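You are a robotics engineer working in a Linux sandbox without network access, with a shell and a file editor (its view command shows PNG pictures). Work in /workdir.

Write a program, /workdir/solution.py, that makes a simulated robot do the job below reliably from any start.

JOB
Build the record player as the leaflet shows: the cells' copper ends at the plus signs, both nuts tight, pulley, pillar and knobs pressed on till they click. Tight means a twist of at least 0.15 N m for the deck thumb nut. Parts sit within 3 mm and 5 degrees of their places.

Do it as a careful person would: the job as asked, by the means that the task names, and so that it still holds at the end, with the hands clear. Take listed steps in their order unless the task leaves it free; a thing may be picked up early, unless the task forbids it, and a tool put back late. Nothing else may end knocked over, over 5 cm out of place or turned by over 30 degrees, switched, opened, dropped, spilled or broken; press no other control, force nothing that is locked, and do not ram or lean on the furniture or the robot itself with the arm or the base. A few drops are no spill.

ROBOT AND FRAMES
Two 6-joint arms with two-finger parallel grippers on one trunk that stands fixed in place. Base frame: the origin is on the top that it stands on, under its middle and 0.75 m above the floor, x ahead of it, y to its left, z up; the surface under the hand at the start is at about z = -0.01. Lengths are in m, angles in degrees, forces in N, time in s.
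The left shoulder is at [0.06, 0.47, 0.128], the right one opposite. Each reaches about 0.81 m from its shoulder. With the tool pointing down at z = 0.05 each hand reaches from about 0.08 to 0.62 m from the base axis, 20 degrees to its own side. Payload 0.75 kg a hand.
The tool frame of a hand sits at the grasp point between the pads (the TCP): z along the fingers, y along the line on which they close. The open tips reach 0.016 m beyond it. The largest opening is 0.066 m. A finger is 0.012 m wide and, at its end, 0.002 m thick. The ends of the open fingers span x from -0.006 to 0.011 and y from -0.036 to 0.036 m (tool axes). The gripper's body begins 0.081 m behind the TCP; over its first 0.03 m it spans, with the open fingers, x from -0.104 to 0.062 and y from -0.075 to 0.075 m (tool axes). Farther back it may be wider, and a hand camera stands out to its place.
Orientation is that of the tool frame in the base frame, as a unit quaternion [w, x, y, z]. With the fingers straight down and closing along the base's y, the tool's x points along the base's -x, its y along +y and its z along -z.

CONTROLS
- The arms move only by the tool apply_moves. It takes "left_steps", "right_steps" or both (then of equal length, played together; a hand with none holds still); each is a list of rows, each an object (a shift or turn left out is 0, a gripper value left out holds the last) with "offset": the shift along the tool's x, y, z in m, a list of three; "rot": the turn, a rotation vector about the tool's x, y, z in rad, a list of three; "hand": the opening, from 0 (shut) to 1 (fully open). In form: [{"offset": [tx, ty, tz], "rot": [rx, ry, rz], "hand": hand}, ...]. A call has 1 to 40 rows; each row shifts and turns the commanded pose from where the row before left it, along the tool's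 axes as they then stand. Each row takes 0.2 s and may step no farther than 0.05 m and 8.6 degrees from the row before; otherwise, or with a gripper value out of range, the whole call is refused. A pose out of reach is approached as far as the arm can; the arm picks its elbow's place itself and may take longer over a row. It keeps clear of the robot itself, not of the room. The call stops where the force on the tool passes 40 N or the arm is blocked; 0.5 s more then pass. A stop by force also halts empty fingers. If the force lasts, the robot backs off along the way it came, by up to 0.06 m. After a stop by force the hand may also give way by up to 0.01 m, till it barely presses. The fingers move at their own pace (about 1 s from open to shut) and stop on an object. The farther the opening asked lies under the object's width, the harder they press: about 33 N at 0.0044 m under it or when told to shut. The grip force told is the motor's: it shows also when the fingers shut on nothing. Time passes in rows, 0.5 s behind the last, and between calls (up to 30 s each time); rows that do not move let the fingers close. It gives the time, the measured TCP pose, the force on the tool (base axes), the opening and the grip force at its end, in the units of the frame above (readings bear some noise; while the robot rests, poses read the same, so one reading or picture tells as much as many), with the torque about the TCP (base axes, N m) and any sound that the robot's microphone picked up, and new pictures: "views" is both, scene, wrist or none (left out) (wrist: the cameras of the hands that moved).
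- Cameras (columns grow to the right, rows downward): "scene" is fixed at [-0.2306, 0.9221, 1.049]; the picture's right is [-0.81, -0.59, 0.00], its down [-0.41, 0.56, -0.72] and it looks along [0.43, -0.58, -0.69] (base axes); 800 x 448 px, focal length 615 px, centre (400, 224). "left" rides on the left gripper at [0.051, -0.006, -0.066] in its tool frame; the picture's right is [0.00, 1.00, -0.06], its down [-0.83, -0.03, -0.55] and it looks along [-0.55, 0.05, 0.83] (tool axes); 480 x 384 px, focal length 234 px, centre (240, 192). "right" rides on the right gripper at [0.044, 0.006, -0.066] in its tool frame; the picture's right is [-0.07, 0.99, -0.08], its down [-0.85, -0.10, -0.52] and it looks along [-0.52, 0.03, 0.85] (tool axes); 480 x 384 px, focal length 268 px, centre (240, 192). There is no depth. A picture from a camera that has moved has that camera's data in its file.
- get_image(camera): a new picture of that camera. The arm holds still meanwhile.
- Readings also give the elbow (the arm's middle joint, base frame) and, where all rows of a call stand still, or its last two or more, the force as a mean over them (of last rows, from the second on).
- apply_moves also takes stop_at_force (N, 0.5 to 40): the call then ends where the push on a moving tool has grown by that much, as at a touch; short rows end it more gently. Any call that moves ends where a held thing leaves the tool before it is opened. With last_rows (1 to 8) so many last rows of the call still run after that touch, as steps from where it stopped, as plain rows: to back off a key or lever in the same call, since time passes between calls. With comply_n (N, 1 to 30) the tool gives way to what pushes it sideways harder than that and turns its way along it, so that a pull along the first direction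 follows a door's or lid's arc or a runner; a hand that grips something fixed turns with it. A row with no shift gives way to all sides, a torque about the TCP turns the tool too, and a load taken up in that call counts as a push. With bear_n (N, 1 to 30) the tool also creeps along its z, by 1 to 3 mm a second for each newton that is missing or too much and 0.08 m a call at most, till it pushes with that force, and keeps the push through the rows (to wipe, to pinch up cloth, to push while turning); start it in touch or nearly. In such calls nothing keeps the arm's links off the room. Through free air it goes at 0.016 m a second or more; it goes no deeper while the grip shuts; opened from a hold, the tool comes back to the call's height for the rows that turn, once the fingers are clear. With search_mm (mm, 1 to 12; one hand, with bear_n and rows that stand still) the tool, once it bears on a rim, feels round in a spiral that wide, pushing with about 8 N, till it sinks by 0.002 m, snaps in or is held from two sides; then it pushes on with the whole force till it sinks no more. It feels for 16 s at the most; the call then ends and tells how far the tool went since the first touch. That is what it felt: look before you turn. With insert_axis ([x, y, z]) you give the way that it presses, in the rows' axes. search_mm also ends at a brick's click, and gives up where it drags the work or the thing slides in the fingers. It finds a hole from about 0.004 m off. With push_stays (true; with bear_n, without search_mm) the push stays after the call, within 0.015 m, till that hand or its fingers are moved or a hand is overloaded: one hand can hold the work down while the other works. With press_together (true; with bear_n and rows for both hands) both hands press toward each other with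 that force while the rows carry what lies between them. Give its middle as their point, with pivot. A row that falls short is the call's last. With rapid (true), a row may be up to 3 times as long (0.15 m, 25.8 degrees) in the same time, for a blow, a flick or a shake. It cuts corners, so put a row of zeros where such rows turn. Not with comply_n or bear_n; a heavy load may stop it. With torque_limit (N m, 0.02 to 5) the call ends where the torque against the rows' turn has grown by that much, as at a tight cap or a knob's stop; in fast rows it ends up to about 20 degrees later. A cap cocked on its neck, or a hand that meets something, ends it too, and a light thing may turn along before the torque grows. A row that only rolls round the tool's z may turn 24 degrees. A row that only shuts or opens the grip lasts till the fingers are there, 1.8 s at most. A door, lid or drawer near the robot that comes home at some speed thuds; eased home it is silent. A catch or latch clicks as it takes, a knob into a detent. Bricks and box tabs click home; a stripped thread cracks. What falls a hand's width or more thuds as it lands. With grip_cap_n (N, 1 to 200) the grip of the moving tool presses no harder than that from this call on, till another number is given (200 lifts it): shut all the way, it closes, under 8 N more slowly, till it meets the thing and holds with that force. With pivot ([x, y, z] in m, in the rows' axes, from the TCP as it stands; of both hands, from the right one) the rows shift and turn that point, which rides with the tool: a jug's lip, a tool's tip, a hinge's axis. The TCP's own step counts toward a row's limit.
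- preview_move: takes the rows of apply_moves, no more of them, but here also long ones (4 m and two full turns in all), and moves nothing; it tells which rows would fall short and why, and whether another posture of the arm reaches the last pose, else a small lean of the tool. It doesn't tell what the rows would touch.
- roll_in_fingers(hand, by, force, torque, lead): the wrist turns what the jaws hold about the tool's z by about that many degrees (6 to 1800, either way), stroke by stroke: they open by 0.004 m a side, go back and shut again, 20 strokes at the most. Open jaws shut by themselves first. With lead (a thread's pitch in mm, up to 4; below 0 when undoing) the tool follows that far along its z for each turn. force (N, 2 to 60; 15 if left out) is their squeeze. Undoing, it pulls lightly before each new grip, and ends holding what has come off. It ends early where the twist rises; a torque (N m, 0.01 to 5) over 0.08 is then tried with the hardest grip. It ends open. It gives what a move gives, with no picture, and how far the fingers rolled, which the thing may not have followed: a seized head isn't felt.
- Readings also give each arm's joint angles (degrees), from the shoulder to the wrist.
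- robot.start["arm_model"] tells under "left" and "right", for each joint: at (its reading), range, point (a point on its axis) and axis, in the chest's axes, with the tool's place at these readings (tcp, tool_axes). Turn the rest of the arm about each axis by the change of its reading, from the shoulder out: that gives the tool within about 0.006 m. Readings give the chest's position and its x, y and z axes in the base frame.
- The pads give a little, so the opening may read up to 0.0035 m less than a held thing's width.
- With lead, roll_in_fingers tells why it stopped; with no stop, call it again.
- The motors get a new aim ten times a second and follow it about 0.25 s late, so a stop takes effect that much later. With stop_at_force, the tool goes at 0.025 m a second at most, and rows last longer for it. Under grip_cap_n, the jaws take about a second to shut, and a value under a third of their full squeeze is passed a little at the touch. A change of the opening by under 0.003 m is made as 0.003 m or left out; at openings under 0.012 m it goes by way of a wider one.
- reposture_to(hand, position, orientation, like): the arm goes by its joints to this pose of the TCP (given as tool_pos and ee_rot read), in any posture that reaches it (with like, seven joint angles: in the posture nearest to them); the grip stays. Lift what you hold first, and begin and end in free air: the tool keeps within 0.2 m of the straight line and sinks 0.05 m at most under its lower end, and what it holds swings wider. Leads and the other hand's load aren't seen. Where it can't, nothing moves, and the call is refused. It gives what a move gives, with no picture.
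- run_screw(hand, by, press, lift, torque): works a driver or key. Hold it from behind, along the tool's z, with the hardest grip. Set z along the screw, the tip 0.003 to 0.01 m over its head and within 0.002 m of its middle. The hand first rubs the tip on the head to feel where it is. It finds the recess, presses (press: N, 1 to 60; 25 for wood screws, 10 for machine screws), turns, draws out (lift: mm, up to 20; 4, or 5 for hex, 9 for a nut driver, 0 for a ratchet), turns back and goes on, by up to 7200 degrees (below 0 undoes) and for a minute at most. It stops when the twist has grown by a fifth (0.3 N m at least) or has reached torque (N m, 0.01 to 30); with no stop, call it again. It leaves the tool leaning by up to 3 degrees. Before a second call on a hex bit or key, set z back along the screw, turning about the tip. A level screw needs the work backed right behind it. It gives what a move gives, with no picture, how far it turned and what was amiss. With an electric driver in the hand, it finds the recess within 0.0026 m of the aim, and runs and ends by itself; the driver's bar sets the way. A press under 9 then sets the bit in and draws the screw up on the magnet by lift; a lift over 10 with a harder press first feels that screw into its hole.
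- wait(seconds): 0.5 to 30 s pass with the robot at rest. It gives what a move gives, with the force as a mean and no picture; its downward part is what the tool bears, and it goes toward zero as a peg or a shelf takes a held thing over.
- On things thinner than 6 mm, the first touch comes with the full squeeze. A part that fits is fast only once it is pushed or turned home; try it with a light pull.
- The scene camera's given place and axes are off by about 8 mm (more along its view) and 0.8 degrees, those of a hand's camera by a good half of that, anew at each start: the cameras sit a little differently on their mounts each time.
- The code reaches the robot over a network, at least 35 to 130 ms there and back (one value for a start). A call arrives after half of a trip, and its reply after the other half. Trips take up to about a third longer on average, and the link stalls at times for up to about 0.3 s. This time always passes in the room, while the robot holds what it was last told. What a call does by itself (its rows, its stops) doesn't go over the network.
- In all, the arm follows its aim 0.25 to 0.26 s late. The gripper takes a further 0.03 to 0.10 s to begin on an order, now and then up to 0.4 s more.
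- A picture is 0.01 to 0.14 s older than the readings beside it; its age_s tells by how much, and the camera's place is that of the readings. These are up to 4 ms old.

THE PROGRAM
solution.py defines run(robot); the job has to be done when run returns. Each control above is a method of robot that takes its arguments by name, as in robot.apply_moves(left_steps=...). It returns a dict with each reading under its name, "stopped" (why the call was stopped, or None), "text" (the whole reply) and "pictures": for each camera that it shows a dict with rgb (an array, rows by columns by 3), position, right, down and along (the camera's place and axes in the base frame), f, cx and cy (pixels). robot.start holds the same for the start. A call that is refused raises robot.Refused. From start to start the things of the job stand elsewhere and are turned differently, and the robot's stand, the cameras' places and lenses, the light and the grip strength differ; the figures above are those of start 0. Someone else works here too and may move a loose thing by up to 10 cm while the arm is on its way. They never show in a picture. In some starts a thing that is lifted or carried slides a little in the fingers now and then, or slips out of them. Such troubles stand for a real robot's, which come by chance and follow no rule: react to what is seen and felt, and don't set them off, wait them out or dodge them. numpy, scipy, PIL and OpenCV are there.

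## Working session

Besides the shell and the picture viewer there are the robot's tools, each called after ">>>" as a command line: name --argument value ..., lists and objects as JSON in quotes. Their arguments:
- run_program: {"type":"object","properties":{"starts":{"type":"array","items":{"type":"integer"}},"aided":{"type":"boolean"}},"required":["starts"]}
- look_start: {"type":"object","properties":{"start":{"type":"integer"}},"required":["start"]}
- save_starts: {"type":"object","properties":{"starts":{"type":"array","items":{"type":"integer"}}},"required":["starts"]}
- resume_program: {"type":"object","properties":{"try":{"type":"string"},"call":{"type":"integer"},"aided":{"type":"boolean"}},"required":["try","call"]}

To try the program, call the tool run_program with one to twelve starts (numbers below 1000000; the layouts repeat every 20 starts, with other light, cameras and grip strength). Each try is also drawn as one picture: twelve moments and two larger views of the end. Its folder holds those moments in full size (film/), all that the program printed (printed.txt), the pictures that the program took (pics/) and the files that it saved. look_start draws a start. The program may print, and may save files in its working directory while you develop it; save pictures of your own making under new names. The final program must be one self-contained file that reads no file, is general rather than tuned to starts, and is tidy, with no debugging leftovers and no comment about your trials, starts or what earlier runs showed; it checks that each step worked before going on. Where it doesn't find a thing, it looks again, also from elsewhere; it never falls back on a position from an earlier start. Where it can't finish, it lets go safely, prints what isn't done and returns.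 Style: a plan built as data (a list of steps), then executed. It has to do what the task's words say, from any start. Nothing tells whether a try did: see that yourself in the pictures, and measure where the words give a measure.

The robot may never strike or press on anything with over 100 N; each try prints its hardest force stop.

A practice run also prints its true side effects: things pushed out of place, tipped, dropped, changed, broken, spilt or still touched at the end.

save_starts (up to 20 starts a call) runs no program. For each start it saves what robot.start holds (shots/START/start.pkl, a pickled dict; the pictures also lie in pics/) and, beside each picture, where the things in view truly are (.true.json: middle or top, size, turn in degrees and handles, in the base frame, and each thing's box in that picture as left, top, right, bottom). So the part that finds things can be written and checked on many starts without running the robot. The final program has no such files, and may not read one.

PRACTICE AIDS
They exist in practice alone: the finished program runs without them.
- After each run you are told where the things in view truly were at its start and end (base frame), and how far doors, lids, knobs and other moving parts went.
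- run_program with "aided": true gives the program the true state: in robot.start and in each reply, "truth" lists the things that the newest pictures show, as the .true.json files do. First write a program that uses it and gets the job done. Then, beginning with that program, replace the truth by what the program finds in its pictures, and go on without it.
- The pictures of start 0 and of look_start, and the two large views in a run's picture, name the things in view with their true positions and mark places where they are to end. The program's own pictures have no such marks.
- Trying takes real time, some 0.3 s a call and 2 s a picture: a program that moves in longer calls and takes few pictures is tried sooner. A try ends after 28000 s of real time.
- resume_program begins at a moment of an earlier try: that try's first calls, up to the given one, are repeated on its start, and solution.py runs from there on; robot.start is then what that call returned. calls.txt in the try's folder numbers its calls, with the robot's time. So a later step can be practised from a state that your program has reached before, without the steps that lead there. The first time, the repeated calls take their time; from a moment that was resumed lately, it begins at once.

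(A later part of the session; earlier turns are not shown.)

```bash
cd /workdir && cat src/60_plan.py src/70_handle.py
```

```text
# ---------------------------------------------------------------------------
# Planning grips, viewpoints and ways
# ---------------------------------------------------------------------------

PITCHES = np.radians(np.add.outer((-180, -90, 0, 90), (-37, -29, -21, -14, -8, -4, 0, 4, 8, 14, 21, 29, 37, 45))).ravel()
SPINS = np.radians(np.arange(0, 360, 10))
PLAY = 10 * MM          # how much wider than a part the fingers open
HOVER = 25 * MM
REGRIP_COST = 4.0


def hand_spheres(arm, opening):
    """Spheres that cover the hand with a margin: centre in the tool frame, and radius."""
    rows = [(0, 0, -125, 42), (0, 0, -165, 42), (0, 0, -200, 48), (45, 0, -100, 25), (-50, 0, -112, 28)]
    rows += [(x, y, -122, 33) for x in (-65, -86) for y in (-12, 12)]
    rows += [(x, y, -93, 20) for x in (-13, 18) for y in range(-64, 65, 16)]
    rows += [(*apply(arm.mount, -8 * MM * EZ) / MM, 25)]
    for side, back in itertools.product((1, -1), (88, 74, 58, 44, 33, 24, 16, 10, 5, 0.6)):
        radius = min(0.9 + 0.307 * back, 20) / 2
        for x in np.linspace(-1.5 - 0.17 * back + radius, 8.8 + 0.28 * back - radius, 3):
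            rows.append((x, side * (opening / 2 / MM + radius), FINGERTIP / MM - back, radius + 0.6 + 0.06 * back))
    return np.array(rows) * MM


def strain(arm, tools):
    """How awkward each tool pose is for the arm; infinite out of reach."""
    joints = np.degrees(arm.joints_for(tools))
    excess = (np.maximum(52 - joints[..., 2], 0) / 14, np.maximum(joints[..., 2] - 140, 0) / 15, joints[..., 3] / 70,
              np.maximum(40 - joints[..., 4], 0) / 15, np.maximum(abs(joints[..., 5]) - 90, 0) / 90)
    span = (tools[..., :3, 3] - WRIST_TO_TCP * tools[..., :3, 2] - arm.chain.shoulder)[..., :2]
    to_trunk = -arm.chain.shoulder[:2]
    past_trunk = norm(span * np.clip(span @ to_trunk / dot(span, span), 0, 1)[..., None] - to_trunk) > 0.09
    return np.where(arm.reaches(tools) & past_trunk, sum(term ** 2 for term in excess), np.inf)


def grips_on(part):
    """Tool poses in the part's frame, by hold, pitch about the closing line and spin about the hold's axis."""
    grips = np.zeros((len(part.kind.holds), len(PITCHES), len(SPINS), 4, 4)) + np.eye(4)
    slant = abs(wrap(4 * PITCHES)) / 4
    for tools, hold in zip(grips, part.kind.holds):
        tools[..., :3, :3] = swing(EZ, hold.axis) @ leaning(SPINS, PITCHES[:, None])
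        bites = (hold.bite * part.shape.unit - PAD_HALF * np.sin(slant)) / np.cos(slant)
        tools[..., :3, 3] = (np.multiply(hold.middle, part.shape.unit) - PAD_MIDDLE * tools[..., :3, 0]
                             - (FINGERTIP - bites)[:, None, None] * tools[..., :3, 2])
    return grips


def tool_costs(scene, arm, tools, opening, things, leave, easy_lean=25 * DEG):
    """The cost of each tool pose among these things; the arm must also reach it shifted by `leave`."""
    lean, roll = angle(tools[..., :3, 2], -EZ), np.arcsin(np.clip(tools[..., 2, 1], -1, 1))
    costs = (strain(arm, tools) + strain(arm, tools + pose(leave) - np.eye(4))) / 2
    costs += np.where(lean < 58 * DEG, (lean / easy_lean) ** 2 + (roll / (15 * DEG)) ** 2, np.inf)
    possible, spheres = np.isfinite(costs), hand_spheres(arm, opening)
    gaps = scene.clearance(tools[possible], spheres, things)
    tight = np.maximum(1 - gaps / (0.6 * MM + 0.5 * spheres[:, 3]), 0).max(1)
    costs[possible] += np.where((gaps > -1.2 * MM - 0.2 * spheres[:, 3]).all(1), 3 * tight ** 3, np.inf)
    return costs


def grip_costs(scene, arm, part, where, leave=0.012 * EZ, easy_lean=25 * DEG):
    """The cost of each grip on the part at this pose."""
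    things = scene.all_but(part) + [Thing(part.kind, part.shape, where)]
    tools = where @ grips_on(part)
    costs = np.full(tools.shape[:3], np.inf)
    for rank, hold in enumerate(part.kind.holds):
        spins = hold.one_way * abs(np.cos(SPINS)) < (0.1 if hold.spare else 0.8)
        costs[rank][:, spins] = (
            tool_costs(scene, arm, tools[rank][:, spins], hold.width * scene.unit + PLAY, things, leave, easy_lean)
            + 30 * hold.one_way * np.cos(SPINS[spins]) ** 2 + 3 * rank + 5 * hold.spare)
    return costs


def cheapest(costs, complaint):
    if not np.isfinite(np.min(costs)):
        raise Trouble(complaint)
    return np.unravel_index(np.argmin(costs), np.shape(costs))


def cheapest_grip(arms, part, costs):
    """The arm, the hold and the grip that cost least."""
    index = cheapest(costs, f"no hand can take the {part.kind.name} as needed")
    return arms[index[0]], part.kind.holds[index[1]], grips_on(part)[index[1:]]


def free_places(scene, part, count=3):
    """Bare, level places between the arms where the part may be set down."""
    radius = norm(part.shape.edges[:, :3] - part.shape.middle).max()
    ground = scene.ground(GRID)
    points, size = GRID + ground[..., None] * EZ, 2 * int((0.8 * radius + 6 * MM) / GRID_STEP) + 1
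    room = np.min([thing.distance(points + 0.03 * EZ) for thing in scene.fixtures + scene.parts if thing is not part], 0)
    uneven = ndimage.maximum_filter(ground, size) - ndimage.minimum_filter(ground, size)
    cost = (norm(GRID - (0.26, 0, 0)) / 0.15 + 4 * ndimage.maximum_filter(scene.clutter, size) + uneven / (2 * MM)
            + ndimage.maximum_filter(np.maximum(0.029 - room, 0), size + 4) / (4 * MM))
    inside_case = abs(ground - scene.case.pose[2, 3] - FLOOR * scene.unit) < 1e-6
    return [points[cell] for cell in peaks(np.exp(-cost) * ~inside_case, 0.06, count)]


def resting_poses(scene, part):
    """Poses in which the part may wait for a new grip."""
    poses = []
    for place, tilt in itertools.product(free_places(scene, part), part.kind.rests):
        for yaw in SPINS[:1] if part.kind.is_round and not tilt else SPINS[::4]:
            rotation = about(2, yaw) @ about(1, tilt * DEG)
            poses.append(resting(part.shape, rotation, place - rotation @ part.shape.middle * (1, 1, 0)))
    return poses


def is_askew(part, where):
    """Whether a part at this pose is too slanted to go straight to its seat."""
    return part.kind is not CELL and abs(wrap(4 * angle(where[:3, 2], EZ))) / 4 > 7 * DEG


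def route(scene, arms, part, seat_costs):
    """The next leg of the part's cheapest way to its seat: arm, hold, grip and the pose to rest at (None for the seat).

    `seat_costs` holds the cost of each grip at the seat, for each arm.
    """
    def any_spin(costs):
        all_round = np.array([part.kind.is_round and not hold.one_way for hold in part.kind.holds])
        return np.where(all_round[:, None, None], costs.min(-1, keepdims=True), costs)

    here = np.array([grip_costs(scene, arm, part, part.pose) for arm in arms])
    options = [(here + any_spin(seat_costs) + 20 * is_askew(part, part.pose), None)]
    if options[0][0].min() > REGRIP_COST + 1:
        poses = resting_poses(scene, part)
        regrips = REGRIP_COST * np.array([1 + is_askew(part, where) for where in poses])
        there = any_spin(np.array([[grip_costs(scene, arm, part, where) for arm in arms] for where in poses]))
        flat = there.reshape(len(poses), -1)
        onward = (flat + any_spin(seat_costs).ravel()).min(1) + regrips
        onward = np.minimum(onward, [((flat + costs).min(1) + onward).min() for costs in flat] + regrips)
        options += [(here + costs + rest, where) for costs, rest, where in zip(there, onward, poses)]
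    costs, where = min(options, key=lambda option: option[0].min())
    return *cheapest_grip(arms, part, costs), where


def viewpoints(scene, arm, point, standoff, count):
    """Tool poses aimed at the point whose camera sees it from different sides."""
    rotations = leaning(SPINS[::2], np.radians([-30, -15, 0, 15, 30, 45])[:, None]).reshape(-1, 3, 3)
    tools = np.array([pose(point - rotation @ (PAD_MIDDLE, 0, standoff), rotation) for rotation in rotations])
    eyes = (tools @ arm.mount)[:, :3, 3]
    cost = strain(arm, tools) + (angle(tools[:, :3, 2], -EZ) / (40 * DEG)) ** 2
    cost[scene.clearance(tools, hand_spheres(arm, FULL_OPENING), scene.parts).min(1) < 8 * MM] = np.inf
    cost += [5 * scene.case.hides([point], eye)[0] for eye in eyes]
    chosen, joints = [], arm.joints
    while len(chosen) < count and np.isfinite(cost).any():
        best = np.argmin(cost + 0.25 * abs(arm.joints_for(tools) - joints)[:, 5])
        chosen.append((cost[best], tools[best]))
        cost = cost + 4 * np.exp(-(angle(eyes - point, eyes[best] - point) / (28 * DEG)) ** 2)
        joints = arm.joints_for(tools[best])
    return chosen


def nearest_reach(arm, tool, reach=LONGEST_REACH):
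    """Joint angles for the tool pose, drawn in toward the shoulder as far as the reach needs."""
    wrist = apply(tool, -WRIST_TO_TCP * EZ) - arm.chain.shoulder
    excess = norm(wrist[:2]) - np.sqrt(reach ** 2 - wrist[2] ** 2)
    if excess > 0 and (reach < LONGEST_REACH or not arm.reaches(tool)):
        tool = shifted(tool, -excess * unit(wrist * (1, 1, 0)))
    return np.clip(arm.joints_for(tool), JOINT_LOW, JOINT_HIGH)


def climb(arm, joints, height, reach):
    """Stations from these joint angles straight up to a height, and there drawn in to a reach."""
    tool = arm.tool_at(joints)
    rise = max(height - tool[2, 3], 0)
    stations = [nearest_reach(arm, shifted(tool, step * EZ)) for step in np.linspace(0, rise, 2 + int(rise / 0.015))]
    return stations + [nearest_reach(arm, shifted(tool, rise * EZ), reach)]


def way_to(scene, arm, goal):
    """Stations that take the hand and its load up, across and down to these joint angles."""
    spheres = hand_spheres(arm, FULL_OPENING)
    if arm.held:
        points = apply(arm.grip, arm.held.shape.edges[::4, :3])
        spheres = np.vstack([spheres, np.c_[points, np.zeros(len(points))]])
    lowest, options = min(arm.tool[2, 3], arm.tool_at(goal)[2, 3]), []
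    for rise, reach in itertools.product((0, 0.025, 0.05, 0.075, 0.1, 0.13, 0.17), (LONGEST_REACH, 0.52, 0.44)):
        up, down = climb(arm, arm.joints, lowest + rise, reach), climb(arm, goal, lowest + rise, reach)[::-1]
        across = up[-2:] + down[:2]
        tools = arm.tool_at(np.vstack([np.linspace(a, b, n) for a, b, n in zip(across, across[1:], (6, 40, 6))]))
        gap = scene.clearance(tools, spheres, scene.all_but(arm.held)).min()
        options.append((gap - 0.02 * rise, up + down))
        if gap > 18 * MM:
            break
    gap, stations = max(options, key=lambda option: option[0])
    if gap < -4 * MM:
        raise Trouble(f"the {arm.name} hand has no free way")
    return stations
# ---------------------------------------------------------------------------
# Looking for parts, taking them up and setting them down
# ---------------------------------------------------------------------------

# Hand poses about an arm's own shoulder: bearing toward the middle, radius, height, roll and lean.
PARKED = (-5, 0.23, 0.24, 0, 0)
SURVEY = ((40, 0.36, 0.22, 0, 10), (62, 0.47, 0.19, -50, 10), (68, 0.44, 0.19, 10, -10), (80, 0.35, 0.21, 25, -10),
          (85, 0.26, 0.19, -80, -5), (72, 0.22, 0.21, -5, -15), (52, 0.31, 0.19, 110, -5), (35, 0.21, 0.21, 0, -12),
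          (22, 0.30, 0.19, -110, -5), (5, 0.23, 0.20, 30, -5), (0, 0.36, 0.21, -15, -5), (5, 0.48, 0.19, 75, -5),
          (12, 0.48, 0.19, -10, -5), (26, 0.40, 0.20, 0, -10), (42, 0.44, 0.20, -110, -10),
          (55, 0.42, 0.20, 115, -10), (50, 0.52, 0.16, 5, 5), (52, 0.36, 0.16, -25, 25))


def posture(arm, bearing, radius, height, roll, lean):
    yaw = -arm.side * bearing * DEG
    place = np.r_[arm.chain.shoulder[:2] + radius * np.array([np.cos(yaw), np.sin(yaw)]), height]
    return arm.chain.joints(pose(place, leaning(yaw - arm.side * roll * DEG, lean * DEG)))


class Handler:
    """Both arms and the scene; one arm works at a time."""

    def __init__(self, robot):
        self.arms = [Arm(robot, name) for name in HANDS]
        self.scene = None
        for arm in self.arms:
            arm.confirm_aim()

    def survey(self):
        """Pictures of the whole workplace, from well above it."""
        views = []
        for arm in self.arms:
            self.park(arm)
        for arm in self.arms:
            for station in SURVEY:
                arm.go([posture(arm, *station)], opening=FULL_OPENING, rest=1)
                views.append(arm.picture())
            self.park(arm)
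        return views

    def park(self, arm):
        goal = posture(arm, *PARKED)
        if abs(goal - arm.joints).max() > 3 * DEG:
            arm.go(way_to(self.scene, arm, goal) if self.scene else [goal])

    def travel(self, arm, tool, **options):
        for other in self.arms:
            if other is not arm:
                self.park(other)
        arm.go(way_to(self.scene, arm, nearest_reach(arm, tool)), rest=1, **options)
        arm.confirm_aim()

    def look_at(self, point, standoff, count):
        """Pictures of a point from several sides, by the arm that is better placed."""
        options = [(viewpoints(self.scene, arm, point, standoff, count), arm) for arm in self.arms if not arm.held]
        chosen, arm = min(options, key=lambda option: sum(cost - 50 for cost, _ in option[0])
                          + 4 * norm(option[1].tool[:3, 3] - point))
        views = []
        for _, tool in chosen:
            self.travel(arm, tool, opening=FULL_OPENING)
            views.append(arm.picture())
        if not views:
            raise Trouble("no hand camera gets near enough")
        return views

    def inspect(self, part, expected=lambda: ()):
        """Measure how a part lies; if it is not there any more, look for it."""
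        scene, size = self.scene, norm(np.ptp(part.shape.edges[:, :3], axis=0))
        for _ in range(3):
            sides = 4 if part.kind is KNOB and part.pose[2, 2] < 0.9 else 2
            views = self.look_at(part.middle, min(0.055 + 0.4 * size, 0.15), sides)
            if part.kind not in OUTLINES and scene.plate.distance(part.middle[None])[0] < 0.035:
                scene.sight(scene.plate, views)
            if scene.measure(part, views, expected()):
                return
            self.seek(part)
        raise Trouble(f"the {part.kind.name} cannot be made out")

    def seek(self, part):
        """Find a part again: first round its last place, then everywhere."""
        scene, last = self.scene, part.middle
        last[2] = scene.ground(last)
        views = self.look_at(last, 0.17, 4)
        if not scene.find_again(part, views, last, 0.16) and not scene.find_again(part, views + self.survey()):
            raise Trouble(f"the {part.kind.name} is lost")

    def follow_up(self, arm, part, height_doubt=0.5):
        """Correct the place of a part under the open hand, as that hand sees it."""
        trust = trusting(part.pose, np.multiply((1.2, 1.2, height_doubt), MM), np.radians([0.3, 0.3, 2]))
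        fit = fit_shape(part.shape, [arm.picture()], part.pose, trust, (7, 5, 3, 2),
                        self.scene.around(part.middle, part))
        if fit.support < 0.35:
            raise Trouble(f"the {part.kind.name} is not where it was")
        part.pose = fit.pose

    def hover(self, arm, part, hold, grip):
        self.travel(arm, shifted(part.pose @ grip, HOVER * EZ), opening=hold.width * self.scene.unit + PLAY)
        self.follow_up(arm, part)

    def pick(self, arm, part, hold, grip):
        self.hover(arm, part, hold, grip)
        arm.slide(shifted(part.pose @ grip, 10 * MM * EZ), pace=0.4)
        arm.creep(shifted(part.pose @ grip, 4 * MM * EZ))
        arm.settle(part.pose @ grip, np.multiply((1.8, 1.8, 1.2), MM))
        if not arm.shut_on(hold.width * self.scene.unit):
            raise Trouble(f"the fingers missed the {part.kind.name}")
        arm.held, arm.hold, arm.grip = part, hold, inverse(arm.tool) @ part.pose
        arm.grip[1, 3] -= apply(arm.grip, np.multiply(hold.middle, self.scene.unit))[1]

    def has_lost(self, arm):
        return arm.opening < arm.hold.width * self.scene.unit - 4.5 * MM

    def check_grip(self, arm, view):
        """Measure how the part sits in the fingers, where it may have slid."""
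        if self.has_lost(arm):
            raise Trouble(f"the {arm.held.kind.name} has slipped out")

        def fit_from(slide, shift, pitch):
            trust = trusting(arm.grip, np.multiply(shift, MM), np.radians([0.5, pitch, 0.5]))
            return fit_shape(arm.held.shape, views, shifted(arm.grip, slide * MM * across), trust, (5, 4, 3, 2))

        views, across = [view.seen_from(view.tool)], unit(np.cross(EY, BETWEEN_PADS - arm.mount[:3, 3]))
        steady = fit_from(0, (1, 0.2, 0.3), 1)
        slid = max((fit_from(slide, (2, 0.2, 2), 3) for slide in (-7, -4.5, -2, 2, 4.5, 7)), key=lambda fit: fit.support)
        has_slid = abs((slid.pose - arm.grip)[:3, 3] @ across) > 1.5 * MM and slid.support > steady.support + 0.1
        arm.grip = slid.pose if has_slid else steady.pose

    def best_turn(self, arm, poses, leave, easy_lean=25 * DEG):
        """Of these poses for the held part, and all their turns if it is round, the one that suits the arm best."""
        part = arm.held
        poses = np.array([where @ pose(rotation=spin) for where in poses
                          for spin in about(2, SPINS if part.kind.is_round else SPINS[:1])])
        costs = tool_costs(self.scene, arm, poses @ inverse(arm.grip), arm.opening + PLAY, self.scene.all_but(part),
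                           leave, easy_lean)
        return poses[cheapest(costs, f"the hand cannot bring the {part.kind.name} there")]

    def let_go(self, arm, leave=0.02 * EZ):
        """Take the strain off the part, open the fingers and draw back."""
        arm.held.pose = arm.tool @ arm.grip
        arm.held = None
        arm.creep(arm.tool)
        arm.fingers(arm.hold.width * self.scene.unit + PLAY)
        arm.slide(shifted(arm.tool, leave), pace=0.4)

    def put_down(self, arm, where):
        where = self.best_turn(arm, [where], 0.012 * EZ)
        self.travel(arm, shifted(where @ inverse(arm.grip), HOVER * EZ))
        self.check_grip(arm, arm.picture())
        arm.slide(shifted(where @ inverse(arm.grip), 4 * MM * EZ), pace=0.4)
        arm.advance(shifted(where @ inverse(arm.grip), -5 * MM * EZ), -EZ)
        self.let_go(arm)

    def free_hands(self):
        """After trouble: put back what a hand still carries, and let go of anything else."""
        for arm in self.arms:
            if arm.held and self.has_lost(arm):
                part, where, arm.held = arm.held, arm.tool @ arm.grip, None
                part.pose = resting(part.shape, where[:3, :3], np.r_[where[:2, 3], self.scene.ground(where[:3, 3])])
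            if arm.held:
                self.put_down(arm, arm.held.pose)
            elif arm.squeeze > 3:
                arm.fingers(arm.opening + PLAY)
```

```bash
cd /workdir && cat src/40_arm.py && cat dev/log.py dev/harness.py
```

```text
# ---------------------------------------------------------------------------
# The arms: kinematics, sag and friction, and moves
# ---------------------------------------------------------------------------

UPPER_ARM, UPPER_BEND, FOREARM, WRIST_TO_TCP = 0.30586, 0.19596, 0.3, 0.19977
LONGEST_REACH = 0.6035
JOINT_LOW = np.radians([-170, -100, 19, -120, 12, -171])
JOINT_HIGH = np.radians([170, 67, 160, 120, 123, 171])
STIFFNESS = np.array([70.0, 360, 340, 70, 70, 10])          # N m / rad
FRICTION = np.radians([0.24, 0.2, 0.3, 0.06, 0.07, 0.3])    # the lag of each unloaded joint
FRICTION_PER_LOAD = np.radians([0, 0.06, 0.06, 0, 0, 0])
WIGGLE = 0.65 * DEG         # a roll that makes the motors take up steps too small to be followed alone
TOUCH, FIRM, HARD = 7.0, 30.0, 37.0     # pushes as read (N), of which the joints' friction takes about 3
FULL_OPENING = 0.066
FINGERTIP = 15.9 * MM       # along the tool's z
PAD_MIDDLE, PAD_HALF = 3.7 * MM, 5.1 * MM       # along the tool's x
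BETWEEN_PADS = np.array([PAD_MIDDLE, 0, FINGERTIP - 3 * MM])
DOWN = np.diag([-1.0, 1, -1])


def about(axis, angles):
    """Rotations about a coordinate axis, for an array of angles."""
    i, j = (axis + 1) % 3, (axis + 2) % 3
    out = np.zeros(np.shape(angles) + (3, 3))
    out[..., axis, axis] = 1
    out[..., i, i] = out[..., j, j] = np.cos(angles)
    out[..., j, i] = np.sin(angles)
    out[..., i, j] = -out[..., j, i]
    return out


def leaning(yaw, lean=0.0):
    """Tool axes with the fingers down, the camera looking along yaw and the tips swung that way by lean."""
    return about(2, yaw) @ about(1, -np.asarray(lean)) @ DOWN


class Chain:
    """The nominal kinematics of one arm; joints and poses may come in batches."""

    def __init__(self, shoulder):
        self.shoulder = np.array(shoulder, float)

    def links(self, joints):
        """A point on each joint's axis, the axes, and the tool's pose."""
        q = np.moveaxis(joints, -1, 0)
        waist = about(2, q[0])
        elbow = self.shoulder + UPPER_ARM * (waist @ about(1, q[1] + UPPER_BEND))[..., 2]
        forearm = waist @ about(1, q[1] + q[2]) @ about(2, q[3])
        wrist = elbow + FOREARM * forearm[..., 2]
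        tool = np.zeros(q.shape[1:] + (4, 4)) + np.eye(4)
        tool[..., :3, :3] = forearm @ about(1, q[4]) @ about(2, q[5])
        tool[..., :3, 3] = wrist + WRIST_TO_TCP * tool[..., :3, 2]
        shoulder = self.shoulder + 0 * elbow
        axes = waist[..., 2], waist[..., 1], waist[..., 1], forearm[..., 2], forearm[..., 1], tool[..., :3, 2]
        return np.stack([shoulder, shoulder, elbow, wrist, wrist, wrist], -2), np.stack(axes, -2), tool

    def tool(self, joints):
        return self.links(joints)[2]

    def jacobian(self, joints):
        points, axes, tool = self.links(joints)
        return np.c_[np.cross(axes, tool[:3, 3] - points), axes].T

    def gravity(self, joints, load=0.0):
        """The torque of the arm's own weight and of a load (kg) on each joint."""
        points, axes, tool = self.links(joints)
        shoulder, _, elbow, wrist = points[:4]
        torque = np.zeros(6)
        for kilos, centre, carried_by in ((0.8, shoulder + 0.68 * (elbow - shoulder), 2),
                                          (0.74, elbow + 0.63 * (wrist - elbow), 3),
                                          (0.8, wrist + tool[:3, :3] @ (-0.012, 0, 0.085), 5), (load, tool[:3, 3], 5)):
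            torque[:carried_by] += dot(np.cross(centre - points, -9.81 * kilos * EZ), axes)[:carried_by]
        return torque

    def joints(self, tool):
        """Joint angles for a tool pose; out of reach, the elbow comes out straighter than its limit."""
        x, y, z = np.moveaxis(tool[..., :3, 3] - WRIST_TO_TCP * tool[..., :3, 2] - self.shoulder, -1, 0)
        cosine = (x * x + y * y + z * z - UPPER_ARM ** 2 - FOREARM ** 2) / (2 * UPPER_ARM * FOREARM)
        bend = np.arccos(np.clip(cosine, -1, 1))
        lift = np.arctan2(np.hypot(x, y), z) - np.arctan2(FOREARM * np.sin(bend), UPPER_ARM + FOREARM * np.cos(bend))
        waist = np.arctan2(y, x)
        rest = np.swapaxes(about(2, waist) @ about(1, lift + bend), -1, -2) @ tool[..., :3, :3]
        return np.stack([waist, lift - UPPER_BEND, bend + UPPER_BEND,
                         np.arctan2(rest[..., 1, 2], rest[..., 0, 2]), np.arccos(np.clip(rest[..., 2, 2], -1, 1)),
                         np.arctan2(rest[..., 2, 1], -rest[..., 2, 0])], -1)


class Trouble(Exception):
    """A step did not go as planned; it may be tried again."""


class Resisted(Trouble):
    """A move was stopped by force or torque."""


class Arm:
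    """One arm. Joint angles are the motors' readings; poses are true ones, as far as the arm is calibrated."""

    def __init__(self, robot, name):
        self.robot, self.name = robot, name
        model = robot.start["arm_model"][name]
        self.chain = Chain(np.add(model["point"][1], (0, 0, robot.start["chest position"][2])))
        self.side = np.sign(self.chain.shoulder[1])
        self.zero_error = np.zeros(6)       # true joint angles minus their readings
        self.stand_error = self.wrist_error = np.eye(4)
        self.lag = np.zeros((2, 6))         # what the friction model misses, going down and going up
        self.held = self.hold = self.grip = None    # the part in the fingers, by what, and its pose in the tool frame
        self.clicks, self.pops = 0, []      # how often something clicked home, and where something popped loose
        self.read(robot.start)
        self.aim, self.sure_of_aim = self.joints - self.sag(self.joints), False
        shot = robot.start["pictures"][name]
        axes = Rotation.from_matrix(np.transpose([shot["right"], shot["down"], shot["along"]])).as_matrix()
        self.mount = inverse(self.tool) @ pose(shot["position"], axes)      # the camera in the tool frame

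    def call(self, control, **arguments):
        try:
            return getattr(self.robot, control)(**arguments)
        except self.robot.Refused as refusal:
            raise Trouble(f"{control} was refused: {refusal}") from None

    def read(self, reply):
        """Take in a reply; the finely given tool place sharpens the rounded joint angles."""
        value = {key[len(self.name) + 1:]: item for key, item in reply.items() if key.startswith(self.name + "_")}
        self.posture = value["joint angles"]
        rough = np.radians(np.delete(self.posture, 2)) * np.where((1, 0, 0, 1, 0, 1), -self.side, 1)
        tool = self.chain.tool(rough)
        rows = np.vstack([self.chain.jacobian(rough)[:3] / (0.08 * MM), np.eye(6) / (0.03 * DEG)])
        miss = np.r_[(value["tool_pos"] - tool[:3, 3]) / (0.08 * MM), np.zeros(6)]
        self.joints = rough + np.linalg.lstsq(rows, miss, rcond=None)[0]
        self.force = np.array(value.get("mean force", value["ft_force"]), float)
        self.torque = np.array(value["ft_torque"], float)
        self.opening, self.squeeze = value["grip_width"], value["grip_force"]

    @property
    def tool(self):
        return self.tool_at(self.joints)

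    @property
    def twist(self):
        """The torque with which the wrist turns clockwise."""
        return -self.torque @ self.tool[:3, 2]

    def tool_at(self, joints):
        return self.stand_error @ self.chain.tool(joints + self.zero_error) @ self.wrist_error

    def joints_for(self, tool):
        return self.chain.joints(inverse(self.stand_error) @ tool @ inverse(self.wrist_error)) - self.zero_error

    def reaches(self, tool):
        joints = self.joints_for(tool)
        return ((joints > JOINT_LOW) & (joints < JOINT_HIGH)).all(-1)

    def sag(self, joints):
        return self.chain.gravity(joints, self.held.kind.kilos if self.held else 0.0) / STIFFNESS

    def friction(self, joints):
        return FRICTION + FRICTION_PER_LOAD * abs(self.chain.gravity(joints))

    def lead(self, joints, way):
        """How far the aim must lie from these joint angles for each joint to arrive going that way."""
        return way * self.friction(joints) + abs(way) * np.where(way > 0, self.lag[1], self.lag[0]) - self.sag(joints)

    def send(self, aims, opening=None, rest=0, **options):
        """Lead the motors' aim through these joint angles, one row each unless a step is too long for that."""
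        rows, poses, widest = [], [self.chain.tool(self.aim)], (24 if options.get("rapid") else 8) * DEG
        for aim in aims:
            step = to_twist(inverse(poses[-1]) @ self.chain.tool(aim))
            count = int(max(norm(step[:3]) / 0.045, norm(step[3:]) / widest, abs(aim - self.aim).max() / 0.5)) + 1
            poses += list(self.chain.tool(np.linspace(self.aim, aim, count + 1)[1:]))
            self.aim = np.array(aim)
        for before, after in zip(poses, poses[1:]):
            step = to_twist(inverse(before) @ after)
            rows.append({"offset": step[:3].tolist(), "rot": step[3:].tolist()})
        rows += [{} for _ in range(max(rest, not rows))]
        if opening is not None:
            rows[len(aims) // 3]["hand"] = float(np.clip(opening / FULL_OPENING, 0, 1))
        for first in range(0, len(rows), 40):
            reply = self.call("apply_moves", **{self.name + "_steps": rows[first:first + 40]}, **options)
            self.read(reply)
            heard = " ".join(line for line in reply["text"].splitlines() if line.startswith("heard"))
            self.clicks += "snap" in heard or "click" in heard
            self.pops += [self.tool[:3, 3]] * ("pop" in heard)
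            if reply["stopped"] or "out of reach" in reply["text"]:
                self.aim, self.sure_of_aim = self.joints - self.sag(self.joints), False
                reason = reply["stopped"] or f"out of the {self.name} arm's reach"
                raise (Resisted if "force" in reason or "torque" in reason else Trouble)(reason)

    def confirm_aim(self):
        """Rows are relative, so after a stop the aim is set anew; the hand must be in free air."""
        if not self.sure_of_aim:
            tool = self.chain.tool(self.aim)
            quaternion = np.roll(Rotation.from_matrix(tool[:3, :3]).as_quat(), 1)
            self.read(self.call("reposture_to", hand=self.name, position=tool[:3, 3].tolist(),
                                orientation=quaternion.tolist(), like=list(self.posture)))
            self.sure_of_aim = True

    def aims_along(self, path):
        """Aims that lie ahead of these joint angles by the sag and the friction; and each joint's last run."""
        aims, before, run = [], self.joints, np.zeros(6)
        slack = 0.7 * self.friction(before)
        idle = np.clip(self.aim - before + self.sag(before), -slack, slack)
        for joints in path:
            step = (joints - before) * (abs(joints - before) > 0.025 * DEG)
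            run, before = np.where(step * run < 0, 0, run) + step, before + step
            aims.append(joints + self.lead(joints, np.sign(run)) + idle * (run == 0))
        return np.array(aims), run

    def follow(self, path, **options):
        """Move through free air along joint angles, and learn from where the arm comes to rest."""
        aims, run = self.aims_along(path)
        self.send(aims, **options)
        miss = np.clip(path[-1] - self.joints, -0.5 * DEG, 0.5 * DEG)
        self.lag[(run > 0).astype(int), range(6)] += 0.4 * miss * (abs(run) > 0.3 * DEG)
        self.lag = np.clip(self.lag, -0.6 * DEG, 0.6 * DEG)

    def nudge(self, aims, force):
        """Three small steps of the aim, with a force to push with on top."""
        push = force @ self.chain.jacobian(self.joints + self.zero_error)[:3] / STIFFNESS
        self.send(aims + push + np.outer((WIGGLE, -WIGGLE, 0), np.eye(6)[5]))

    def creep(self, tool, force=np.zeros(3)):
        """Make for a pose close by, which something may bar."""
        goal = np.clip(self.joints_for(tool), JOINT_LOW, JOINT_HIGH)
        self.nudge(self.aims_along(self.joints + np.outer((0.4, 0.8, 1.0), goal - self.joints))[0], force)

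    def settle(self, tool, tolerance):
        """Creep through free air till the tool is at the pose."""
        beyond = np.zeros(3)
        for _ in range(6):
            self.creep(shifted(tool, beyond))
            miss = (tool - self.tool)[:3, 3]
            if norm(miss / tolerance) < 1:
                break
            beyond += 0.5 * miss

    def advance(self, goal, way, limit=TOUCH):
        """Creep that way, yielding to the sides, till the goal is passed, the push reaches the limit or it clicks.

        Returns the distance that is left.
        """
        push, left, heard, stalled = 0.0, (goal - self.tool)[:3, 3] @ way, self.clicks, False
        while left > 0 and self.clicks == heard:
            if stalled:
                more = np.clip(0.8 * (limit + self.force @ way), 2.5, 7)
                self.nudge(self.aim, more * way)
                push += more
            else:
                push = max(push - 3, 0)
                self.creep(pose(self.tool[:3, 3] + 2.5 * MM * way, goal[:3, :3]), push * way)
            before, left = left, (goal - self.tool)[:3, 3] @ way
            stalled = before - left < 0.8 * MM
            if stalled and (-self.force @ way > limit or push > 1.5 * limit):
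                break
        return left

    def go(self, stations, pace=1.0, **options):
        """Move through joint angles at an even pace, easing in and out."""
        corners = [self.joints] + list(stations)
        fine = np.vstack([np.linspace(a, b, 12) for a, b in zip(corners, corners[1:])])
        tools = self.chain.tool(fine)
        turns = Rotation.from_matrix(np.swapaxes(tools[:-1, :3, :3], 1, 2) @ tools[1:, :3, :3]).magnitude()
        shifts = np.diff(tools[:, :3, 3], axis=0) * (1, 1, 2)
        length = np.r_[0, np.cumsum(np.maximum(norm(shifts) / 0.04, turns / (7 * DEG)) + 1e-9)] / pace
        speed = np.r_[0.4, np.ones(int(length[-1])), 0.6, 0.25, 0.08] if length[-1] > 0.1 else np.array([0.7, 0.3])
        marks = np.cumsum(speed) / speed.sum() * length[-1]
        self.follow(np.transpose([np.interp(marks, length, column) for column in fine.T]), **options)

    def slide(self, tool, **options):
        """Move in a straight line to a tool pose."""
        step = to_twist(inverse(self.tool) @ tool)
        shares = np.linspace(0, 1, 2 + int(norm(step[:3]) / 0.01))[1:]
        stations = [self.joints_for(self.tool @ from_twist(share * step)) for share in shares]
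        self.go(np.clip(stations, JOINT_LOW, JOINT_HIGH), **options)

    def fingers(self, opening):
        self.send([], opening=opening, rest=2)

    def shut_on(self, width):
        """Shut the fingers; tells whether they hold something of this width."""
        self.send([], opening=0.0, rest=2)
        if self.opening > width:
            self.send([], rest=3)
        return -4.5 * MM < self.opening - width < 2 * MM

    def picture(self):
        return HandView(self, self.call("get_image", camera=self.name)["pictures"][self.name])


class HandView(View):
    """A hand camera's picture, with the arm's readings at that moment."""

    def __init__(self, arm, shot):
        super().__init__(shot["rgb"], shot["f"], (shot["cx"], shot["cy"]), arm.mount)
        self.arm, self.joints, self.opening = arm, arm.joints, arm.opening
        self.place()

    def place(self):
        """Apply the arm's present calibration, and mask the fingers."""
        self.pose = self.arm.mount
        self.free = np.ones_like(self.free)
        for side, beam in itertools.product((1, -1), FINGER_BEAMS):
            corners = np.array([(x, side * (self.opening / 2 / MM + y), z)
                                for z, *edges, thick in beam for x in edges for y in (0, thick)]) * MM
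            cv2.fillConvexPoly(self.free, cv2.convexHull(np.rint(self.project(corners)).astype(np.int32)), 0)
        self.free = cv2.erode(self.free, np.ones((5, 5)), borderValue=0)
        self.tool = self.arm.tool_at(self.joints)
        self.pose = self.tool @ self.arm.mount


# Cross-sections of a finger's beams and bridge: z, from x, to x, thickness (mm, tool axes).
FINGER_BEAMS = (((15.9, -1.5, 8.8, 0.9), (-5.3, -4.9, 4.7, 8), (-35, -9.6, 0, 16.5), (-62, -15, -5, 19)),
                ((15.9, -1.5, 8.8, 0.9), (-5.3, 4.7, 14.1, 7.5), (-38, 13.5, 22.5, 17.5)),
                ((-38, 13.5, 22.5, 17.5), (-47, 20, 31, 20), (-60, 20, 31, 20)),
                ((-55, -14, 30, 20), (-70, -14, 24, 20)))
CTX=dict(ref=None,tag='',n=0,t=0,b=None,pic=-1)
def mm(v): return '['+' '.join('%.1f'%x for x in np.ravel(v)/MM)+']'
def nn(v): return '['+' '.join('%.1f'%x for x in np.ravel(v))+']'
class Tap:
    def __init__(s,r): s.r=r; s.start=r.start; s.Refused=r.Refused
    def __getattr__(s,k):
        def f(**a):
            CTX['n']+=1; rep=getattr(s.r,k)(**a); CTX['t']=rep.get('t',CTX['t'])
            if rep.get('truth'): CTX['truth']=rep['truth']
            if k!='get_image':
                odd=[l for l in rep['text'].splitlines() if not l.startswith(('left_','right_','left joints','right joints','chest','t:','truth','{','Moved','Done','moved'))and l.strip()]
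                for l in odd:
                    key=''.join(c for c in l if not c.isdigit())
                    if 'heard' in l.lower() or 'click' in l or rep['stopped'] or key not in CTX: say('   TEXT',l.replace('; the commanded pose is now the measured one','')[:200]); CTX[key]=1
            return rep
        return f
def wrapm(cls,name,after=None,before=None):
    old=getattr(cls,name)
    def f(*a,**k):
        s=before(*a,**k) if before else None
        r=old(*a,**k)
        if after: after(s,r,*a,**k)
        return r
    setattr(cls,name,f)
_fit=fit_shape
def fit_shape(*a,**k):
    CTX['fit']=r=_fit(*a,**k); return r
_rec=recognise
def recognise(*a,**k):
    r=_rec(*a,**k); CTX['score']=r[0]; return r
def _pic(s,v,arm):
    b=CTX['b']; CTX['pic']+=1
    keep(CTX['tag'],v,joints=v.joints,held=arm.held and arm.held.kind.name,grip=arm.grip,truth=CTX.get('truth'),unit=b.scene and b.scene.unit,parts=b.scene and [(p.kind.name,p.pose) for p in b.scene.parts])
wrapm(Arm,'picture',_pic)
def _nudge(s,r,arm,aims,force):
    if CTX['ref'] is not None: say('      c',mm(arm.tool[:3,3]-CTX['ref'][:3,3]),('+' if np.ndim(aims)==1 else '')+'%.0f'%norm(force),'%.0f'%arm.force[2])
wrapm(Arm,'nudge',_nudge)
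def _b(self,arm,mouth,*a): CTX['ref']=mouth; CTX['pecks']=0
wrapm(Arm,'advance',lambda s,r,*a:CTX.update(pecks=CTX.get('pecks',0)+1))
wrapm(Builder,'feel_in',lambda s,r,self,arm,mouth,*a:say('  IN' if r else '  NOT IN','pecks',CTX['pecks'],'at',mm(arm.tool[:3,3]-mouth[:3,3]),'lean %.0f'%(angle(mouth[:3,2],-EZ)/DEG)),_b)
wrapm(Builder,'bear_on',lambda s,r,self,arm,goal,way,limit:say('  bore',limit,'click' if r else '','went %.1f left %.1f F %.0f'%((arm.tool-s)[:3,3]@way/MM,(goal-arm.tool)[:3,3]@way/MM,-arm.force@way)),lambda self,arm,*a:(CTX.update(ref=arm.tool) if CTX['ref'] is None else 0,arm.tool)[1])
wrapm(Handler,'travel',None,lambda *a,**k:CTX.update(ref=None))
wrapm(Scene,'measure',lambda s,r,self,part,*a:say('  measure',part.kind.name,'' if r else 'FAILED','%.2f'%(CTX['fit'].support if part.kind in OUTLINES else CTX['score']),'moved',mm(part.middle-s),'tilt %.0f'%(angle(part.pose[:3,2],EZ)/DEG),'pic',CTX['pic']),lambda self,part,*a:part.middle)
wrapm(Scene,'find_again',lambda s,r,self,part,*a:say('  find_again',part.kind.name,r,'moved',mm(part.middle-s),'pic',CTX['pic']),lambda self,part,*a:part.middle)
wrapm(Builder,'rise',lambda s,r,self,step,part:r is not None and (say('  rise %.1f'%(r/MM)),tell(self,part.kind.name)))
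wrapm(Handler,'follow_up',lambda s,r,self,arm,part,*a:say('    follow',mm(part.middle-s),'%.2f'%CTX['fit'].support,'pic',CTX['pic']),lambda self,arm,part,*a:part.middle)
wrapm(Handler,'pick',lambda s,r,self,arm,part,hold,grip:say('  picked',arm.name,'lean %.0f'%(angle(arm.tool[:3,2],-EZ)/DEG),'off',mm((arm.grip@grip)[:3,3]),'w %.1f/%.1f %.0fN'%(arm.opening/MM,hold.width*self.scene.unit/MM,arm.squeeze)))
wrapm(Handler,'put_down',None,lambda self,arm,where:say('  put down at',mm(where[:3,3]),'tilt %.0f'%(angle(where[:3,2],EZ)/DEG)))
wrapm(Handler,'check_grip',lambda s,r,self,arm,view:say('    grip moved',mm(apply(arm.grip,np.multiply(arm.hold.middle,self.scene.unit))-apply(s,np.multiply(arm.hold.middle,self.scene.unit))),nn(rotvec(arm.grip[:3,:3]@s[:3,:3].T)/DEG),'pic',CTX['pic']),lambda self,arm,view:arm.grip)
wrapm(Scene,'sight',lambda s,r,self,th,views:say('    sight',th.kind.name,'%.2f'%CTX['fit'].support,mm(apply(th.pose@inverse(s)-np.eye(4),views[0].tool[:3,3]))),lambda self,th,views:th.pose)
def _step(self,step):
    CTX['tag']=step.what; say('STEP',PLAN.index(step),step.what,'call',CTX['n'],'t',CTX['t'],'real %d'%(time.time()-CTX.setdefault('t0',time.time())))
    d=dump(self.scene,self.arms)
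    if 'dumped' in CTX: del d['odds'],d['clutter']
    CTX['dumped']=1
    with open('states.pkl','ab') as f: pickle.dump(dict(d,step=PLAN.index(step),call=CTX['n']),f)
wrapm(Builder,'carry_out',None,_step)
_send2=Arm.send
def send(self,aims,*a,**k):
    try: _send2(self,aims,*a,**k)
    finally:
        if 'torque_limit' in k or CTX.get('tightening'): say('      n roll %.1f twist %.2f'%(self.joints[5]/DEG,self.twist),nn(self.force),'w%.1f %.0fN'%(self.opening/MM,self.squeeze),mm(apply(self.tool,BETWEEN_PADS)))
Arm.send=send
wrapm(Builder,'tighten',lambda s,r,self,arm,nut,idle:(say('  tighten %.2f idle %.2f'%(r,idle),'after %.0f deg'%((arm.joints[5]-s)/DEG),'x %.1f w %.1f'%((apply(inverse(arm.tool),nut.middle)[0]-PAD_MIDDLE)/MM,arm.opening/MM)),CTX.update(tightening=0)),lambda self,arm,*a:(CTX.update(tightening=1),arm.joints[5])[1])
wrapm(Handler,'__init__',None,lambda self,r:CTX.update(b=self))
def print(*a,file=None,_p=print):
    if file: _p(*a,file=file)
    else: say('>>',*a)
def which_start(robot):
    return next(n for n in range(20) if np.allclose(pickle.load(open(f'/workdir/shots/{n}/start.pkl','rb'))['left_tool_pos'],robot.start['left_tool_pos'],atol=3e-4))
def tell(b,name,arm=None):
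    if arm: arm.picture()
    T=CTX.get('truth') or []; c=[t for t in T if 'case' in t['name']] or CTX.get('case'); CTX['case']=c
    for t in T:
        if t['name'].endswith({'knob':'cap','deck':'plate','idler':'wheel'}.get(name,name)) and c and norm(np.subtract(t['centre'],c[0]['centre']))<.16:
            M=inverse(pose(np.r_[c[0]['centre'][:2],c[0]['foot_top_z'][0]],turn(EZ*c[0]['yaw']*DEG)))
            say('  truth',name,nn(apply(M,t['centre'])/b.scene.unit),'tilt',t['tilt'],'yaw',t['yaw'],'case',c[0]['centre'][:2],c[0]['yaw'])
import pickle, time
np.set_printoptions(precision=2,suppress=True,linewidth=200)
def say(*a):
    with open('out.txt','a') as f: print(*a,file=f)
def restore(arms,d):
    sc=Scene.__new__(Scene); s=d['unit']/MM; sc.unit=d['unit']; K={k.name:k for k in KINDS+(CASE,DECK)}
    sc.shapes={k:k.build(Shape(s,max(2.0,k.mark[3]/20))) for k in KINDS}
    sc.parts=[Thing(K[n],sc.shapes.get(K[n]) or K[n].build(Shape(s)),p) for n,p in d['parts']]; sc.case,sc.deck=sc.parts[:2]
    sc.board=Thing(BOARD,BOARD.build(Shape(s)),d['board']); sc.table=sc.board.pose[2,3]-12*sc.unit
    L=Shape(); L.solids=d['leaf'][0]; sc.fixtures=[sc.board,Thing(None,L,d['leaf'][1]),robot_body(arms)]
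    sc.palette=Palette.__new__(Palette); sc.palette.odds=d['odds'].astype(np.float32); sc.palette.grey={}
    for a in arms: a.zero_error,a.stand_error,a.wrist_error,a.mount,sc.palette.grey[a]=d['arms'][a.name]
    sc.clutter=d.get('clutter'); sc.built=[sc.parts[i] for i in d.get('built',[0])]
    return sc
_send=Arm.send
def send(self,aims,*a,**k):
    q0,a0=self.joints,self.aim
    try: _send(self,aims,*a,**k)
    finally:
        with open('moves.pkl','ab') as f: pickle.dump((self.name,q0,a0,np.array(aims),self.joints,self.force,self.torque,self.opening,self.squeeze,k),f)
Arm.send=send
def keep(tag,view,**extra):
    with open('views.pkl','ab') as f: pickle.dump(dict(tag=tag,hand=view.arm.name,rgb=view.rgb,f=view.focal,pose=view.pose,tool=view.tool,free=view.free,opening=view.opening,**extra),f)
def dump(sc,arms):
    return dict(built=[sc.parts.index(p) for p in sc.built],arms={a.name:(a.zero_error,a.stand_error,a.wrist_error,a.mount,sc.palette.grey[a]) for a in arms},clutter=sc.clutter.astype(np.float32),unit=sc.unit,board=sc.board.pose,leaf=(sc.fixtures[1].shape.solids,sc.fixtures[1].pose),parts=[(p.kind.name,p.pose) for p in sc.parts],odds=sc.palette.odds.astype(np.float16))
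```

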